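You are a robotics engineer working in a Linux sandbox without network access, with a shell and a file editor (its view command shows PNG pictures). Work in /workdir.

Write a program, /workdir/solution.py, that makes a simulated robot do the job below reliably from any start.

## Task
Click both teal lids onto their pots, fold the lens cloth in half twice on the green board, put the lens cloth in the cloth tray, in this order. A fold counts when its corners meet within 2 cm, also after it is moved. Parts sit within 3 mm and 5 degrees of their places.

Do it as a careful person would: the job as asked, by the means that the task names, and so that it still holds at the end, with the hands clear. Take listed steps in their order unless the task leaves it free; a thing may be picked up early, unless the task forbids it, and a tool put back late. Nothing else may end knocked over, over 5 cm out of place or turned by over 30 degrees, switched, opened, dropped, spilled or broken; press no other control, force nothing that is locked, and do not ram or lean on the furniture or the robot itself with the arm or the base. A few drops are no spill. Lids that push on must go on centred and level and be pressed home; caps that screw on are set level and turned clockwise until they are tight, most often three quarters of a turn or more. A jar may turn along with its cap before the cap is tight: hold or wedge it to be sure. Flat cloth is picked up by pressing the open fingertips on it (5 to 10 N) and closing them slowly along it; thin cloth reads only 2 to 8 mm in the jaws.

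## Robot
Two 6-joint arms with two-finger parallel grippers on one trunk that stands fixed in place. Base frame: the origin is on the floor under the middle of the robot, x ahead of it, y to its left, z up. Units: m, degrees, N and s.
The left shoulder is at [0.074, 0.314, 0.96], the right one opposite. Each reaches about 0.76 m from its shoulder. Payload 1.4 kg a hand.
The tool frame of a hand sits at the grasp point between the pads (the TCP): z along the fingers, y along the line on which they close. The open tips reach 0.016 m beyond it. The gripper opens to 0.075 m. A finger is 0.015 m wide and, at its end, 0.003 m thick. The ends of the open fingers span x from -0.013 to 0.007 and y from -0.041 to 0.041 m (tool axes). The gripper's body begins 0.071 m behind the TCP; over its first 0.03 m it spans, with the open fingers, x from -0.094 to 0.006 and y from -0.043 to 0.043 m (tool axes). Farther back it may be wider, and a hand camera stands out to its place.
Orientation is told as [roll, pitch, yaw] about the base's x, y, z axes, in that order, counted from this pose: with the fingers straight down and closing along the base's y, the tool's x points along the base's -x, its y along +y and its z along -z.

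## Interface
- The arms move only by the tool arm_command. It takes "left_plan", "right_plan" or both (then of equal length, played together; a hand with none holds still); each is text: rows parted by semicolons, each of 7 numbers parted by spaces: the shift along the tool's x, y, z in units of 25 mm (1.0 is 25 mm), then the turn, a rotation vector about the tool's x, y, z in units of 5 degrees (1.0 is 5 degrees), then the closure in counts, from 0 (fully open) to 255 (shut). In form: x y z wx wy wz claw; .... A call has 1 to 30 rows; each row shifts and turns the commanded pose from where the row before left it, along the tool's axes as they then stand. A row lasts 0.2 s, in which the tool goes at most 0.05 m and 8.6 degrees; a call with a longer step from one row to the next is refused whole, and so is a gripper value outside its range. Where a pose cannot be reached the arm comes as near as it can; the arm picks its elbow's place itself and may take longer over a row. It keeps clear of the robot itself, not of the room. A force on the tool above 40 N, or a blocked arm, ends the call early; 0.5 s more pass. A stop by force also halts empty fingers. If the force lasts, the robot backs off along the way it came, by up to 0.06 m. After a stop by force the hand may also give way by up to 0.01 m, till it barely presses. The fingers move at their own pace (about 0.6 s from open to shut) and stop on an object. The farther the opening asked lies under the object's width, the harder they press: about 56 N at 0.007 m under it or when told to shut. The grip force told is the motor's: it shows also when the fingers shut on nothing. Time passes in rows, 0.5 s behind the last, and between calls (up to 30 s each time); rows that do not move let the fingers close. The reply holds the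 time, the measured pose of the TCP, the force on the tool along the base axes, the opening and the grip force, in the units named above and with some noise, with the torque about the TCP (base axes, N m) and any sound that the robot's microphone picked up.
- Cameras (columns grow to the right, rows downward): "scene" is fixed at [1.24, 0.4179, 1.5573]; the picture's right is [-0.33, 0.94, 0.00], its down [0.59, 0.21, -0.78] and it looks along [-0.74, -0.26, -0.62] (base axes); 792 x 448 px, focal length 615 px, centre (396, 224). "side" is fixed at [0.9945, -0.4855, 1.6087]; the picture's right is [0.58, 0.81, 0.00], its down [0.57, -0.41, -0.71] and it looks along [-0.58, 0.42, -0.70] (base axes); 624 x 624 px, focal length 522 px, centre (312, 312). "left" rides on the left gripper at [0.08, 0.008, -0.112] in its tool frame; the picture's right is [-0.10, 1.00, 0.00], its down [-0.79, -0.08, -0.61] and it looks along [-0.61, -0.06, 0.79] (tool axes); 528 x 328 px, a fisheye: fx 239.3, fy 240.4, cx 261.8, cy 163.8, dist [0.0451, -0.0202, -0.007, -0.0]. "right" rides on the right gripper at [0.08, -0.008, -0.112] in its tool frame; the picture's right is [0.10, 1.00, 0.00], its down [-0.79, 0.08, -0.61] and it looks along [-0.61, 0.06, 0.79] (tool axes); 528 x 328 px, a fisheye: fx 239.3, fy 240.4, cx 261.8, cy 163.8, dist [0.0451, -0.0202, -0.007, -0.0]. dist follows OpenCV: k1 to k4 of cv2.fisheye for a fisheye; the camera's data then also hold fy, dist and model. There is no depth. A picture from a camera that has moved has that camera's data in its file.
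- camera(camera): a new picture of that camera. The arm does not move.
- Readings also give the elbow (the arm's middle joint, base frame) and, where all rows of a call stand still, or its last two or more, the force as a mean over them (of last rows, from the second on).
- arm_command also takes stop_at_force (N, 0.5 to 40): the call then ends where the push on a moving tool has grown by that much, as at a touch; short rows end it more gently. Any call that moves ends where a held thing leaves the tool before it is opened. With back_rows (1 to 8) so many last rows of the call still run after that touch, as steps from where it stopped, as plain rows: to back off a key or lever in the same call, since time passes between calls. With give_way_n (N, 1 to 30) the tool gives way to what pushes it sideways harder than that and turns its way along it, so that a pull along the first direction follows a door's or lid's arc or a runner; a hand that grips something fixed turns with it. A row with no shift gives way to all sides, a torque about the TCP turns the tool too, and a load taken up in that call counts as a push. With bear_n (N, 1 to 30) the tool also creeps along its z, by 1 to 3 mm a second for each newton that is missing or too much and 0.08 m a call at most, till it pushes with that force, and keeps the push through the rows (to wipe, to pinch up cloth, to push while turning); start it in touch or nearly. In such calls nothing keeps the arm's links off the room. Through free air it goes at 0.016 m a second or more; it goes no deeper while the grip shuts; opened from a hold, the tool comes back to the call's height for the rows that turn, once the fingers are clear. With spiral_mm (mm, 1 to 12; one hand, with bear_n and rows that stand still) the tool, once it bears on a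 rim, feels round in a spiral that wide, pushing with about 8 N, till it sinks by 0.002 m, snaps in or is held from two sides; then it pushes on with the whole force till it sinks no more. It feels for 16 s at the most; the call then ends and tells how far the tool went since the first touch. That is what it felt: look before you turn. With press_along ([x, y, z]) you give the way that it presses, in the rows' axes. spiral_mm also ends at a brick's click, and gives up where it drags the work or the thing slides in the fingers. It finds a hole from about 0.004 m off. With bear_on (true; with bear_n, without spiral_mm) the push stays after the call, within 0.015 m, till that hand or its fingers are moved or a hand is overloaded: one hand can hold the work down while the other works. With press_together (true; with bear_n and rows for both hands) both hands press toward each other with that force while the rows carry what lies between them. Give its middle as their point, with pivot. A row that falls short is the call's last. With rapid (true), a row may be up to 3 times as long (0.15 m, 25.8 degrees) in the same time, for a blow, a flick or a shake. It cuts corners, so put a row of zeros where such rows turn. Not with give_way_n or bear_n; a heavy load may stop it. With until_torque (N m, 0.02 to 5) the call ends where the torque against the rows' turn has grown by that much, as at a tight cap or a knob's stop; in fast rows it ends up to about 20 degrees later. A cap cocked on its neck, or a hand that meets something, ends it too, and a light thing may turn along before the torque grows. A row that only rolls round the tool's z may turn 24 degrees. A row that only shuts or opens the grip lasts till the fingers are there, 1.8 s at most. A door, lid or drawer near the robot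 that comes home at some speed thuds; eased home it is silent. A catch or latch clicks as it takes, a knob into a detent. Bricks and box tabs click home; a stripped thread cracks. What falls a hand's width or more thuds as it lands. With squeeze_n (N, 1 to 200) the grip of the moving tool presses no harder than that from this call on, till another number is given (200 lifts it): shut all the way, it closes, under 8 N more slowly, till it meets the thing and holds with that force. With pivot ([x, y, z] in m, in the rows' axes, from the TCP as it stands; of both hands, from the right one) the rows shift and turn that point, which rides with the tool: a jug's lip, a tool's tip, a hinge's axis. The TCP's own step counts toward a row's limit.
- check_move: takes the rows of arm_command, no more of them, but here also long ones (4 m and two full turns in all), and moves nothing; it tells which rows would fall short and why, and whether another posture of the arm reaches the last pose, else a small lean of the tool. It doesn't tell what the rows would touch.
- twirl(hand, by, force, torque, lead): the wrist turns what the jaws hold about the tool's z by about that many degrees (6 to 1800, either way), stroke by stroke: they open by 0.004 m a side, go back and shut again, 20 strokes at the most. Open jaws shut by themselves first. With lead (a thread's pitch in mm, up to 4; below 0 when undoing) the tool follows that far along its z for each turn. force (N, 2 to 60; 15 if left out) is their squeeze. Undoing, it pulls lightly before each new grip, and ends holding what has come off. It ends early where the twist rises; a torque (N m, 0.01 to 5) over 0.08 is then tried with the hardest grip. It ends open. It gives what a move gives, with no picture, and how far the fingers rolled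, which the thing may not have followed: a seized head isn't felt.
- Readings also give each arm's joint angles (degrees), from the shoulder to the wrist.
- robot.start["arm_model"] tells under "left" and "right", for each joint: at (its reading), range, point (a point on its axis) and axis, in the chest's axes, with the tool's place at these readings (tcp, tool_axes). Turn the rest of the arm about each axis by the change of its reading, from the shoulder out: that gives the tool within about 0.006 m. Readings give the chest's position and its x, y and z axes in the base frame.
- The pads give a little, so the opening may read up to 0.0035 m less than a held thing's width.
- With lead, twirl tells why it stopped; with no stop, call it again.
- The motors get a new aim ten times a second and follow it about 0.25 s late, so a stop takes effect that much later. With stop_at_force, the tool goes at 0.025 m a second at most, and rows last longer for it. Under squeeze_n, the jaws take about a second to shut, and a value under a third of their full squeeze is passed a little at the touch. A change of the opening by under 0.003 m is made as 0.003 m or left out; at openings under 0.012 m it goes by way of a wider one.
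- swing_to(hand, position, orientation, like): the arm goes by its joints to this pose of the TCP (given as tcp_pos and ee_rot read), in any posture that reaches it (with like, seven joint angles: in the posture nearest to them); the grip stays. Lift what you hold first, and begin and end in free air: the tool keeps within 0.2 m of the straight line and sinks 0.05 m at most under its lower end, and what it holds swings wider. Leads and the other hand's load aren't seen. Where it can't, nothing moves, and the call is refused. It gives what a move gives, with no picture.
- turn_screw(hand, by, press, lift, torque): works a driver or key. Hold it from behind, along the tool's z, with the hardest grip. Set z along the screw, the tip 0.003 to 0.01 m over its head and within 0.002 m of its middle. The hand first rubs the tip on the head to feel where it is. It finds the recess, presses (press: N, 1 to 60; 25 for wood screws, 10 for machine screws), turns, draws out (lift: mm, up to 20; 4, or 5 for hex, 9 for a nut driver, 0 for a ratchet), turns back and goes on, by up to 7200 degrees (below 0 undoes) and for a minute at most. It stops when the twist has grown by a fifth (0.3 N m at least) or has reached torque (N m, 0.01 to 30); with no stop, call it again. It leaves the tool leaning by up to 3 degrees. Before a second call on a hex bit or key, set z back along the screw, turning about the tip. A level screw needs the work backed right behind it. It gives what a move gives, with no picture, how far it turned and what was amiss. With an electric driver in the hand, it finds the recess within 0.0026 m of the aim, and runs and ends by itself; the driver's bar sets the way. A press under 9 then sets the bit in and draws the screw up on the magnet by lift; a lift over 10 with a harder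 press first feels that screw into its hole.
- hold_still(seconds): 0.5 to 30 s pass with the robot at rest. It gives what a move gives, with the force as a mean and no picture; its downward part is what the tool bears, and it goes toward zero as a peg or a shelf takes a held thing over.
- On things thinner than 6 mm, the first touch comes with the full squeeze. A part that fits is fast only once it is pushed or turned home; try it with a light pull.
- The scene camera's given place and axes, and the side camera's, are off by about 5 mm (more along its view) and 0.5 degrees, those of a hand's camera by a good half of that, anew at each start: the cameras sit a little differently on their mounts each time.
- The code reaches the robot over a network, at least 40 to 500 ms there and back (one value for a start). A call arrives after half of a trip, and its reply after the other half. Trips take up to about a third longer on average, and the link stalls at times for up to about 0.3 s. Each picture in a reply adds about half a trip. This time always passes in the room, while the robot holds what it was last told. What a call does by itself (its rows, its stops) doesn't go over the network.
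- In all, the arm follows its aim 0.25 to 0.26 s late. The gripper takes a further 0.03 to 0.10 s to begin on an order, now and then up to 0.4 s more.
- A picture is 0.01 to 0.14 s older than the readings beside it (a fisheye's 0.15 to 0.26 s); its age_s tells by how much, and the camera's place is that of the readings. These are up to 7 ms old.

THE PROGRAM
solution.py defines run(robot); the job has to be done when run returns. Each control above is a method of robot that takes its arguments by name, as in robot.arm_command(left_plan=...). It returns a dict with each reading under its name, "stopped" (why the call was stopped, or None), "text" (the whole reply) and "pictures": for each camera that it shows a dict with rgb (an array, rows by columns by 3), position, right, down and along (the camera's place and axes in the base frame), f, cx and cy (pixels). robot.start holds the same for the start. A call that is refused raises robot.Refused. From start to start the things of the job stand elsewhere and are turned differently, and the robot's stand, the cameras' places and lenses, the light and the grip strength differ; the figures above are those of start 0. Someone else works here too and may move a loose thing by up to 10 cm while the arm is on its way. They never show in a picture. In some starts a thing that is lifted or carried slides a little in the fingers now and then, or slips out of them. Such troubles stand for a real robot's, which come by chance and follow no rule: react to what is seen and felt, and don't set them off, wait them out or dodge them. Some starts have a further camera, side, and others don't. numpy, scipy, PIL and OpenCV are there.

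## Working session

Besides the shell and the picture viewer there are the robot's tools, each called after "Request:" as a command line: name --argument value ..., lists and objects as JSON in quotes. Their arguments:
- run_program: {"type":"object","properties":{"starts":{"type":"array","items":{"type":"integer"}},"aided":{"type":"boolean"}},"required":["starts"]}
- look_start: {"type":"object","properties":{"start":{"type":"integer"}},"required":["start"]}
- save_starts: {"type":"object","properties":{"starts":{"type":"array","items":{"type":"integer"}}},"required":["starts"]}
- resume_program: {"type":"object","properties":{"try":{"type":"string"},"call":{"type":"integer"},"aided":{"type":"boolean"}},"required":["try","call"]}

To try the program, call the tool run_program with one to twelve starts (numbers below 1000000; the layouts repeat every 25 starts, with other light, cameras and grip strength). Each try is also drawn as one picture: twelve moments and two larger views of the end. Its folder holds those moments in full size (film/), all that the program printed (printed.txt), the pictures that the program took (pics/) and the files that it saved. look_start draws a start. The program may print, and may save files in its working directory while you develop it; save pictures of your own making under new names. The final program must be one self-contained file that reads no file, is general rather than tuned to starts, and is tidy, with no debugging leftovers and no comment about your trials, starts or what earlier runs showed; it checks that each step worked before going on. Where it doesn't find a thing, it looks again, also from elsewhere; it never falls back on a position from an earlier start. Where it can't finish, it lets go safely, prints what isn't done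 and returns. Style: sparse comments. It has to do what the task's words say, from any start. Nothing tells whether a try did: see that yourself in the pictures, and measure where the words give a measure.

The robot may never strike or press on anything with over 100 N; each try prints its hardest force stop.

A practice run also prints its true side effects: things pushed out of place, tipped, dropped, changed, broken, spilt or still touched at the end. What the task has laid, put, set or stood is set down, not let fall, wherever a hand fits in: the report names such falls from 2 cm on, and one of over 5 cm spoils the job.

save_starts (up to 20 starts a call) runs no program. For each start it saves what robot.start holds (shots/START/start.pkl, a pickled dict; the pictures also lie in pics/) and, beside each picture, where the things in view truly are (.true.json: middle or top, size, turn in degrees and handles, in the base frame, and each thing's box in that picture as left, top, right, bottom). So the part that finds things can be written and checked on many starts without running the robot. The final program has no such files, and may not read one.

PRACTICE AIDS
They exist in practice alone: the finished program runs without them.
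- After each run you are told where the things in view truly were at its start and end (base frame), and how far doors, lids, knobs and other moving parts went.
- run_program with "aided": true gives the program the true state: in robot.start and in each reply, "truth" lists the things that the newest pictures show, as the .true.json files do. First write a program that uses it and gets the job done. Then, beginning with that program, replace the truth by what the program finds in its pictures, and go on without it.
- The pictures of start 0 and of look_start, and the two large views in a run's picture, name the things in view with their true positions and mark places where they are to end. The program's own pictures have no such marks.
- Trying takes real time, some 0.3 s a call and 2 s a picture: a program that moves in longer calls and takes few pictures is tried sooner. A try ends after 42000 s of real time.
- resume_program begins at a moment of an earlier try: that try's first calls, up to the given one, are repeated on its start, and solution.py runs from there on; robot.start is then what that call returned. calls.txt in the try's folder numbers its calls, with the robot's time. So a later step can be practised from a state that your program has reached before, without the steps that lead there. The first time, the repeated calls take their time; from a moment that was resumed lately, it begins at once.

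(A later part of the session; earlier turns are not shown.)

```bash
cd /workdir/dev; cat src/f_cloth.py
```

```text
# ---------------------------------------------------------------- handling the cloth

class Slip(Trouble):
    """The cloth is not held or does not lie as meant; another try may do better."""


def leaning(hand, p, yaw, tilt=0.0):
    """Pose with the fingertips at p and about that yaw and tilt, leaning outward no more than reach asks."""
    out = heading(hand, p)
    R = aim(np.clip(wrap(yaw - out), -100, 100), tilt)
    poses = [with_tip_at(p, rot_z(out) @ rot_y(-lean) @ R) for lean in np.r_[0:100:2.5, 0:-40:-2.5]]
    return max(poses, key=lambda pose: min(leeway(hand, *pose), 4))


def touching(p, R):
    """Pose in which the lowest edge of the fingers' ends lies at p."""
    return p - R @ (TIP + vec(min(0.01, -R[2, 0] * 0.07), 0, 0)), R


def least_tilt(hand, xy, yaw, least=0.0):
    for tilt in np.arange(least, 41, 2.5):
        if all(leeway(hand, *touching(at(xy, z), aim(yaw, tilt))) > 1 for z in (TABLE_Z, BOARD_Z + 0.03)):
            return tilt
    return np.inf


def level_grip(hand, xy, ridges, turn=0.0):
    """Place, yaw and tilt for level jaws that pinch up a ridge along one of these bearings and can then turn."""
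    out = heading(hand, xy)
    yaws = np.add.outer(ridges, np.arange(-180, 180, 7.5))
    costs = (2 * np.abs(wrap(yaws - np.c_[ridges], 180)) + np.maximum(np.abs(wrap(yaws + turn - out)) - 90, 0)
             + np.abs(wrap(yaws - out)) / 20 + 5 * np.c_[:len(ridges)])
    for yaw in yaws.ravel()[np.argsort(costs.ravel())]:
        if least_tilt(hand, xy, yaw) < 45:
            return xy, wrap(yaw), least_tilt(hand, xy, yaw)
    raise Slip("the cloth is out of reach")


class Handling:
    """Pinches, carries and lays the cloth. A hand's pull is the bearing along which the cloth leaves it."""

    def __init__(self, arms, board, pots=()):
        self.arms, self.board, self.pots = arms, board, pots
        self.attempt, self.chance = 0, np.random.default_rng(0)
        self.held = {}  # For each hand that holds, its yaw less its pull.
        self.shape = None

    def see(self, hand=None, near=None):
        """The outline in the scene camera's picture, and in one that a free hand takes from above."""
        arms = self.arms
        maps = [cloth_map(arms.look("scene"), self.board)]
        if hand:
            arms.swing({hand: overhead(arms, hand, at(Shape(maps).middle if near is None else near, BOARD_Z), 0.3)})
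            maps.append(cloth_map(arms.look(hand), self.board))
        self.shape = Shape(maps)
        return self.shape

    def see_again(self, hand):
        return Shape([cloth_map(self.arms.look(hand), self.board)], self.shape)

    def spot(self, x, y, height):
        return at(self.board.place((x, y)), BOARD_Z + height)

    def holds(self, hand):
        return self.arms.width(hand) > 0.0005

    def check(self, stopped=None):
        if stopped or not all(self.holds(hand) for hand in self.held):
            raise Slip(stopped or "the cloth is not in the fingers")

    def toe(self, hand):
        p, R = self.arms.pose(hand)
        return p + R @ (TIP + vec(0.01, 0, 0))

    def shut(self, hands, force):
        """Press the open fingertips on the cloth and close them slowly."""
        arms = self.arms
        for rows in (5, 1, 1):
            arms.press({hand: -force * UP for hand in hands}, pace=2)
            if not arms.grip({hand: 0.0 for hand in hands}, rows, squeeze_n=200):
                break
            arms.opening.update({hand: arms.width(hand) for hand in hands})
        arms.relax(*hands)

    def footing(self, shape, xy, yaw, width, margin):
        """The nearest place where both open fingertips come down on cloth and on one level, if there is one."""
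        steps = np.mgrid[-8:9, -8:9].reshape(2, -1).T * 0.004
        for step in steps[np.argsort(norm(steps))]:
            toes = xy + step + np.outer((-1, 1), toward(yaw + 90)) * (width / 2 - 0.003)
            beyond = self.board.beyond(toes)
            if shape.depth(toes).min() > margin and (beyond.max() < -0.005 or beyond.min() > 0.008):
                return xy + step
        return None

    def pinch(self, grips, marks, pulls, width=0.04):
        """grips hold for each hand the place, yaw and tilt of its jaws, and marks the corner that the place goes by."""
        arms, places = self.arms, {}

        def above(rise):
            return {hand: touching(at(places[hand], self.board.height(places[hand]) + rise), aim(yaw, tilt))
                    for hand, (_, yaw, tilt) in grips.items()}

        for force, margin in ((7, 0.002), (10, 0.006), (13, 0.012)):
            self.check(arms.swing({hand: (*leaning(hand, at(xy, BOARD_Z + 0.08), yaw, tilt), width)
                                   for hand, (xy, yaw, tilt) in grips.items()}))
            for hand, (xy, yaw, _) in grips.items():
                shape = self.see_again(hand)
                shift = min((tip.place - marks[hand] for tip in shape.tips()), key=norm, default=np.ones(2))
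                places[hand] = self.footing(shape, xy + shift * (norm(shift) < 0.03), yaw, width, margin)
                if places[hand] is None:
                    raise Slip("the cloth is not where it was")
            self.check(arms.move({hand: [pose] for hand, pose in above(0.018).items()}, step=0.03, rest=1))
            arms.settle(above(0.015), 0.0015, 2)
            arms.move({hand: [pose] for hand, pose in above(0.003).items()}, step=0.008)
            self.shut(grips, force)
            offs = {h: mm(arms.pose(h)[0] - above(0)[h][0]) for h in grips}  # DEBUG
            arms.move({hand: [pose] for hand, pose in above(0.025).items()}, step=0.012, rest=1)
            for h in grips: log(self, 'pinch', h[0], 'yaw', round(grips[h][1]), 'tilt', grips[h][2], 'shift', mm(places[h] - grips[h][0]), 'off', offs[h], 'w', arms.width(h))  # DEBUG
            self.held.update({hand: yaw - pulls[hand] for hand, (_, yaw, _) in grips.items() if self.holds(hand)})
            grips = {hand: grip for hand, grip in grips.items() if hand not in self.held}
            if not grips:
                return
        raise Slip("the cloth would not be pinched up")

    def pull(self, hand):
        return bearing(self.arms.aimed(hand)[1][:, 1]) - 90 - self.held[hand]

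    def pose(self, hand, p, pull):
        return leaning(hand, p, pull + self.held[hand])

    def carry(self, paths, step=0.03, rest=0):
        """paths hold for each hand a list of the fingertips' places and pulls."""
        self.check(self.arms.move({hand: [self.pose(hand, *point) for point in path] for hand, path in paths.items()},
                                  step=step, rest=rest))

    def let_go(self, *hands, back=(0, 0), width=0.03):
        """Open, draw the fingers back and up out of the cloth, and park."""
        arms = self.arms
        arms.grip({hand: width for hand in hands}, 3)
        arms.move({hand: [(*self.pose(hand, arms.tip(hand) + at(back, rise), self.pull(hand)), opening)
                          for rise, opening in ((0.015, width), (0.04, 0.045), (0.08, 0.045))]
                   for hand in hands}, step=0.025)
        for hand in hands:
            del self.held[hand]
        arms.park(*hands)

    def set_down(self):
        """Lower whatever is still held onto the bench, and clear the hands."""
        arms = self.arms
        self.held = {hand: 0.0 for hand in HANDS if arms.opening[hand] == 0 and self.holds(hand)}
        for hand in HANDS:
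            if hand not in self.held:
                p, R = arms.aimed(hand)
                arms.go(hand, (p, R, 0.03), (at(p, max(p[2], 0.87)), R))
                arms.park(hand)
        if len(self.held) == 1:
            hand, = self.held
            if arms.tip(hand)[2] > BOARD_Z + 0.06:
                arms.go(hand, *(self.pose(hand, p, self.pull(hand)) for p in (
                    at(arms.tip(hand), 1.15), self.spot(-0.04, 0.1, 0.36), self.spot(-0.08, -0.08, 0.03))), step=0.03)
        if self.held:
            arms.move({hand: [self.pose(hand, at(arms.tip(hand), BOARD_Z + 0.012), self.pull(hand))]
                       for hand in self.held}, step=0.02)
            self.let_go(*self.held)

    def lay(self, length, end, span, aside=0.0):
        """Lift the cloth taut between hands that far apart, and trail it toward the robot till they are at that depth."""
        left, right = self.arms.tip("left"), self.arms.tip("right")
        middle, way, yaw = (left + right) / 2, bearing(left - right), self.board.yaw + 90
        height = length + 0.03
        far = min(end + 1.3 * height, 0.17)

        def taut(path):
            return {hand: [(p + sense * at(toward(line), 0) * span / 2, line + 90 + 90 * sense) for p, line in path]
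                    for hand, sense in (("left", 1), ("right", -1))}

        self.carry(taut([(middle + 0.25 * length * UP, way), (middle + 0.75 * length * UP, way + 0.3 * wrap(yaw - way)),
                         (self.spot((far + end) / 2, aside, height + 0.01), yaw), (self.spot(far, aside, height), yaw)]), rest=3)
        note(self, 'hung', 'span', mm(span), mm(self.span()), np.round(self.arms.force('left') - self.arms.force('right')))  # DEBUG
        self.carry(taut([(self.spot(far + (end - far) * t, aside, height + (0.01 - height) * t), yaw)
                         for t in (0.25, 0.5, 0.75, 1)]), rest=1)

    def span(self):
        return norm(self.arms.tip("left") - self.arms.tip("right"))

    def drape(self, hand, yaw, end, end_yaw, clear):
        """Hang the folded cloth from one hand and trail it to the left, rolling the hand down after it."""
        arms, here, way = self.arms, self.toe(hand), at(toward(end_yaw + 90), 0)
        length, run = 0.185, 0.25

        def rolled(p, roll):
            return with_tip_at(p, rot_exp(-np.radians(roll) * at(toward(end_yaw), 0)) @ aim(end_yaw, 15))

        roll = max(range(32, -1, -4), key=lambda roll: min(leeway(hand, *rolled(end + 0.01 * UP, roll)), 4))
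        start = end - run * way + length * UP
        self.check(arms.go(hand, *(leaning(hand, at(here, BOARD_Z + z), yaw, 15) for z in (0.04, 0.11, clear)),
                           *(leaning(hand, p, end_yaw, 15) for p in (at(start, BOARD_Z + clear), start)),
                           step=0.03, rest=3))
        note(self, 'hang')  # DEBUG
        path = [rolled(start + (end - start) * t, roll * t) for t in (0.25, 0.5, 0.75, 1)]
        self.check(arms.go(hand, *path, step=0.03, rest=1))
        note(self, 'laid', 'roll', roll)  # DEBUG
        arms.grip({hand: 0.012}, 3)
        del self.held[hand]
        back = -path[-1][1][:, 2]
        arms.go(hand, rolled(end + 0.02 * back, roll), (*rolled(end + 0.04 * back, roll), 0.03), step=0.01)
        arms.go(hand, (*rolled(end + 0.04 * back + 0.06 * UP, roll / 2), 0.045), step=0.02)
        arms.park(hand)


class Cloth(Handling):
    """Spreads the cloth, folds it twice and lays it in the tray; what goes wrong is begun anew."""

    CREASE_X = 0.375

    def run(self, tries=12):
        for self.attempt in range(tries):
            try:
                self.spread()
                self.halve()
                self.quarter()
                self.put_away()
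                if self.arms.robot.t < LIMIT: continue  # DEBUG
                return
            except Slip as slip:
                note(self, 'SLIP', slip)  # DEBUG
                self.set_down()
                if self.arms.robot.t > LIMIT: return  # DEBUG
        raise Trouble("the cloth would not fold neatly")

    # ------------------------------------------------------------ spreading

    def pinch_corner(self, hand, tip, sides, pull, later):
        """A ridge along one of its edges leaves a corner smooth."""
        grip = level_grip(hand, tip.place + 0.033 * tip.inward, [bearing(tip.inward) + 45 * s for s in sides], later - pull)
        self.pinch({hand: grip}, {hand: tip.place}, {hand: pull})

    def trail(self):
        """Hang the cloth from the right hand and draw it over the board, till a square corner trails within reach."""
        arms, depth, way, length = self.arms, -0.065, self.board.yaw + 90, 0.43
        first = np.clip(0.14 - 0.5 * self.board.centre[1], 0.14, 0.23)
        for turn in (0, -45, -90, 25):
            here, yaw = arms.tip("right"), self.pull("right") + self.held["right"]
            start = self.spot(depth, first, length + 0.06)
            self.check(arms.go("right", *(leaning("right", at(here + (start - here) * t, z), yaw)
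                                          for t, z in ((0, 0.88), (0.15, 1.05), (0.4, start[2]))), step=0.03))
            yaw = np.clip(wrap(way + self.held["right"] + turn), -45, 70)
            self.check(arms.swing({"right": leaning("right", start, yaw)}, rest=3))
            path = [self.spot(depth, first - y * (length + 0.05), 0.02 + z * length)
                    for y, z in ((0, 1), (0.15, 0.88), (0.4, 0.7), (0.6, 0.48), (0.8, 0.25), (1, 0))]
            self.check(arms.go("right", *(leaning("right", p, yaw) for p in path), step=0.03, rest=1))
            tip = self.see("left", self.board.place((depth, first - 0.15))).farthest(way)
            note(self, 'trail', tipinfo(self, tip, 'right'))  # DEBUG
            x, length_out = self.board.local(tip.place)[0], norm(tip.place - arms.tip("right")[:2])
            reached = x > -0.15 and least_tilt("left", tip.place + 0.033 * tip.inward, bearing(tip.inward) + 45) < 34
            if reached and length_out > 0.32 and 62 < tip.angle < 112 and min(tip.runs) > 0.03:
                self.held["right"] = yaw - way
                return tip
            arms.park("left")
            if length_out < 0.27:
                break
            depth = np.clip(depth - 0.5 * (x + 0.07), -0.13, 0.0)
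        raise Slip("no corner came out")

    def first_tip(self, hand):
        """A square corner near the robot, if there is one; a new try may begin elsewhere."""
        def cost(tip):
            place = tip.place + 0.033 * tip.inward
            return (norm(tip.place) + max(abs(tip.angle - 90) - 15, 0) / 100 + self.chance.uniform(0, 0.2) * bool(self.attempt)
                    + 10 * max(-0.16 - self.board.local(place)[0], 0) * bool(self.attempt)
                    + 10 * max(norm(place - BASE[hand][:2]) - 0.58, 0) + sum(norm(place - pot) < 0.08 for pot in self.pots))

        return min(self.see(hand).tips() + [self.shape.farthest(180)], key=cost)

    def fetch(self):
        """Bring the cloth back from the left side of the bench."""
        tip = self.first_tip("left")
        note(self, 'fetch', tipinfo(self, tip))  # DEBUG
        self.pinch_corner("left", tip, [-1, 1], bearing(tip.inward), bearing(tip.inward))
        self.set_down()

    def far_corners(self, least):
        corners = [self.shape.farthest(self.board.yaw + sense * 45) for sense in (1, -1)]
        square = all(abs(tip.angle - 90) < 20 for tip in corners) and self.shape.area > least * SIDE ** 2
        note(self, 'flat', 'area', round(self.shape.area / SIDE ** 2, 2), 'across', mm(norm(corners[0].place - corners[1].place)), *[tipinfo(self, t) for t in corners])  # DEBUG
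        return corners if square and abs(norm(corners[0].place - corners[1].place) - SIDE) < 0.016 else None

    def spread(self):
        """Each hanging brings out a further corner, till the hands hold two that are neighbours."""
        arms = self.arms
        if self.board.local(self.see().middle)[1] > 0.15:
            self.fetch()
        tip = self.first_tip("right")
        note(self, 'first', tipinfo(self, tip))  # DEBUG
        self.pinch_corner("right", tip, [-1, 1], bearing(tip.inward), 90)
        tip = self.trail()
        self.pinch_corner("left", tip, [1], bearing(tip.inward), -90)
        aside = np.clip(-0.09 - self.board.centre[1], -0.07, -0.01)
        self.lay(0.21, -0.16, np.clip(0.37, self.span() + 0.01, self.span() + 0.06), aside)
        self.let_go("right")
        tip = self.see().farthest(self.board.yaw)
        note(self, 'triangle', tipinfo(self, tip, 'left'))  # DEBUG
        self.pinch_corner("right", tip, [-1, 1], bearing(tip.inward) - 45, 90)
        self.held["left"] -= 45
        for _ in range(2):
            self.lay(0.29, -0.18, np.clip(0.285, self.span() + 0.005, self.span() + 0.035))
            self.see()
            if self.far_corners(0.6):
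                break
        self.let_go(*HANDS)

    # ------------------------------------------------------------ folding

    def halve(self):
        """Hang the flat cloth from the middles of its sides and lay it down doubled."""
        shape, corners, middles = self.see(), self.far_corners(0.72), {}
        if not corners:
            raise Slip("the cloth did not spread flat")
        corners = dict(zip(HANDS, corners))
        for (hand, tip), sense in zip(corners.items(), (1, -1)):
            rim = [shape.along(tip.index, sense * length) for length in np.arange(0.1, 0.3, TOP.cell)]
            middles[hand] = min(rim, key=lambda p: abs(norm(p - tip.place) - SIDE / 2))
        line = middles["left"] - middles["right"]
        way = bearing(line)
        self.pinch({hand: level_grip(hand, middles[hand] - sense * 0.023 * unit(line), [way], self.board.yaw + 90 - way)
                    for hand, sense in zip(HANDS, (1, -1))}, {hand: tip.place for hand, tip in corners.items()},
                   {"left": way + 180, "right": way}, 0.045)
        self.lay(0.14, np.clip(self.CREASE_X - self.board.centre[0], -0.135, -0.02), self.span() + 0.008)
        self.let_go(*HANDS, back=-0.04 * toward(self.board.yaw), width=0.018)

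    def edge_gap(self, hand, out):
        """How far beyond the toe of the touching fingers the cloth ends, along that bearing."""
        view, ahead, beside = self.arms.look(hand), np.arange(-0.02, 0.035, 0.00025), np.arange(-0.012, 0.013, 0.004)
        points = self.toe(hand) + beside[:, None, None] * at(toward(out + 90), 0) + ahead[:, None] * at(toward(out), 0)
        green = view.sample(hues(view.smooth(0.6))[0], view.pixel(points))
        level = (np.median(green[:, :12]) + np.median(green[:, -12:])) / 2
        return np.median(ahead[np.cumsum(green - level, 1).argmin(1)])

    def land(self, hand, p, R):
        arms = self.arms
        arms.go(hand, touching(p + 0.008 * UP, R), step=0.012)
        arms.settle({hand: touching(p + 0.007 * UP, R)}, 0.0008)
        arms.go(hand, touching(p, R), step=0.005)
        arms.press({hand: -3 * UP})

    def pinch_crease(self, hand, box):
        """Right at the crease the fingers catch both layers; anywhere else they take the upper one alone."""
        arms, R, out = self.arms, aim(box.yaw, 10), at(toward(box.yaw), 0)
        spot = at(box.place((0.005 - box.half[0], 0)), BOARD_Z + 0.005)
        for inset, force in ((0.003, 8), (0.002, 11), (0.005, 11), (0.001, 13)):
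            arms.go(hand, (*touching(spot + 0.025 * UP, R), 0.045))
            for _ in range(3):
                self.land(hand, spot, R)
                off = self.edge_gap(hand, box.yaw + 180) - inset
                log(self, 'crease gap', round(1000 * (off + inset), 1), mm(self.toe(hand) - spot))  # DEBUG
                if abs(off) < 0.0015:
                    break
                spot = spot + out * ((self.toe(hand) - spot) @ out - off)
                arms.relax(hand)
                arms.go(hand, touching(self.toe(hand) + 0.012 * UP, R), step=0.01)
            self.shut([hand], force)
            log(self, 'crease w', arms.width(hand))  # DEBUG
            if self.holds(hand):
                return self.toe(hand)
            arms.go(hand, touching(self.toe(hand) + 0.02 * UP, R), step=0.01)
        raise Slip("the crease would not be pinched up")

    def quarter(self):
        """Raise a ridge of both layers across the doubled cloth, hang it from that, and lay it down."""
        arms = self.arms
        box = Box(self.see().rim, self.board.yaw)
        note(self, 'half', boxinfo(self, box))  # DEBUG
        hand = "left" if least_tilt("left", box.place((0.02, 0)), box.yaw, 10) <= 20 else "right"
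        arms.swing({hand: (*leaning(hand, at(box.place((-0.07, 0)), BOARD_Z + 0.09), box.yaw, 10), 0.045)})
        box = Box(self.see_again(hand).rim, self.board.yaw)
        log(self, hand, boxinfo(self, box))  # DEBUG
        if np.abs(2 * box.half - (SIDE / 2, SIDE)).max() > 0.018 or box.ragged > 0.012:
            raise Slip("the first fold is uneven")
        self.raise_ridge(hand, box, at(self.pinch_crease(hand, box), BOARD_Z))
        self.held[hand] = 0.0
        if arms.width(hand) < 0.0023:
            raise Slip("only one layer was caught")
        x = max(-0.05, 0.4 - self.board.centre[0])
        y = next((y for y in np.arange(0.04, 0.15, 0.02)
                  if least_tilt("left", self.board.place((x - 0.02, y - 0.012)), self.board.yaw) <= 17.5), 0.15)
        self.drape(hand, box.yaw, self.spot(x, y, 0.012), self.board.yaw, 0.21)

    def raise_ridge(self, hand, box, crease):
        arms, R = self.arms, aim(box.yaw, 10)
        arms.go(hand, touching(crease + 0.085 * UP, R), step=0.015, rest=1)
        arms.go(hand, touching(crease + 0.008 * UP, R), step=0.015)
        arms.grip({hand: 0.014}, 2)
        arms.go(hand, touching(crease + 0.07 * UP, R), step=0.02, rest=1)
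        note(self, 'primed')  # DEBUG
        ridge = crease + 0.098 * at(toward(box.yaw), 0)
        R = aim(box.yaw, min(least_tilt(hand, ridge, box.yaw, 10), 30))
        arms.go(hand, (*touching(ridge + 0.07 * UP, R), 0.04), touching(ridge + 0.04 * UP, R), rest=1)
        arms.settle({hand: touching(ridge + 0.035 * UP, R)}, 0.001, 2)
        for height, opening in ((0.021, 0.015), (0.011, 0.0)):
            arms.go(hand, touching(ridge + height * UP, R), step=0.006, rest=1)
            arms.grip({hand: opening}, 3, squeeze_n=200)
        note(self, 'straddle', mm(self.toe(hand) - ridge), arms.width(hand), cams=[hand])  # DEBUG

    # ------------------------------------------------------------ putting away

    def scoop(self, box):
        """The outer finger sweeps the folded edge, with all its layers, against the inner one, which stays."""
        arms, hand, out, still = self.arms, "left", at(toward(box.yaw + 90), 0), np.zeros(3)
        middle, width = at(box.place((0, box.half[1] - 0.014)), BOARD_Z), 0.047
        R = aim(box.yaw, min(least_tilt(hand, middle, box.yaw, 10), 40))
        arms.go(hand, (*touching(middle + 0.025 * UP, R), width), rest=1)
        arms.settle({hand: touching(middle + 0.02 * UP, R)}, 0.0015, 2)
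        arms.go(hand, touching(middle + 0.003 * UP, R), step=0.008)
        arms.press({hand: -10 * UP}, pace=2)
        inner = arms.tip(hand) @ out - arms.width(hand) / 2
        lag = 0.005
        for opening in (0.036, 0.025, 0.014, 0.0):
            shift = arms.asked[hand][1].T @ out * (-(arms.opening[hand] - opening) / 2 - lag)
            if arms.send({hand: [(shift, still, arms.opening[hand]), (still, still, opening)]}, squeeze_n=200):
                arms.press({hand: -10 * UP}, pace=2)
            lag = 0.8 * np.clip(arms.tip(hand) @ out - arms.width(hand) / 2 - inner, -0.005, 0.005)
        arms.grip({hand: 0.0})
        arms.relax(hand)
        self.held[hand] = 0.0
        note(self, 'scoop', mm(self.toe(hand) - middle), cams=[hand])  # DEBUG

    def put_away(self):
        arms, hand = self.arms, "left"
        tray = search(arms, hand, LEFT_PLACES[::-1], find_tray, "the cloth tray")
        box = Box(self.see(hand).rim, self.board.yaw)
        note(self, 'quarter', boxinfo(self, box))  # DEBUG
        closeups(self, box)  # DEBUG
        arms.swing({hand: (*leaning(hand, at(box.place((0, 0.065)), BOARD_Z + 0.08), box.yaw, 10), 0.047)})
        box = Box(self.see_again(hand).rim, self.board.yaw)
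        log(self, boxinfo(self, box))  # DEBUG
        if np.abs(2 * box.half - SIDE / 2).max() > 0.03 or box.ragged > 0.016:
            raise Slip("the second fold is uneven")
        self.scoop(box)
        self.check()
        self.drape(hand, box.yaw, at(tray.place((0.01, 0.045)), tray.floor + 0.014), tray.yaw, 0.26)
        box = Box(self.see(hand).rim, tray.yaw)
        note(self, 'tray', boxinfo(self, box), 'in tray', mm(tray.local(box.centre)))  # DEBUG
        closeups(self, box)  # DEBUG
        arms.park(hand)
```

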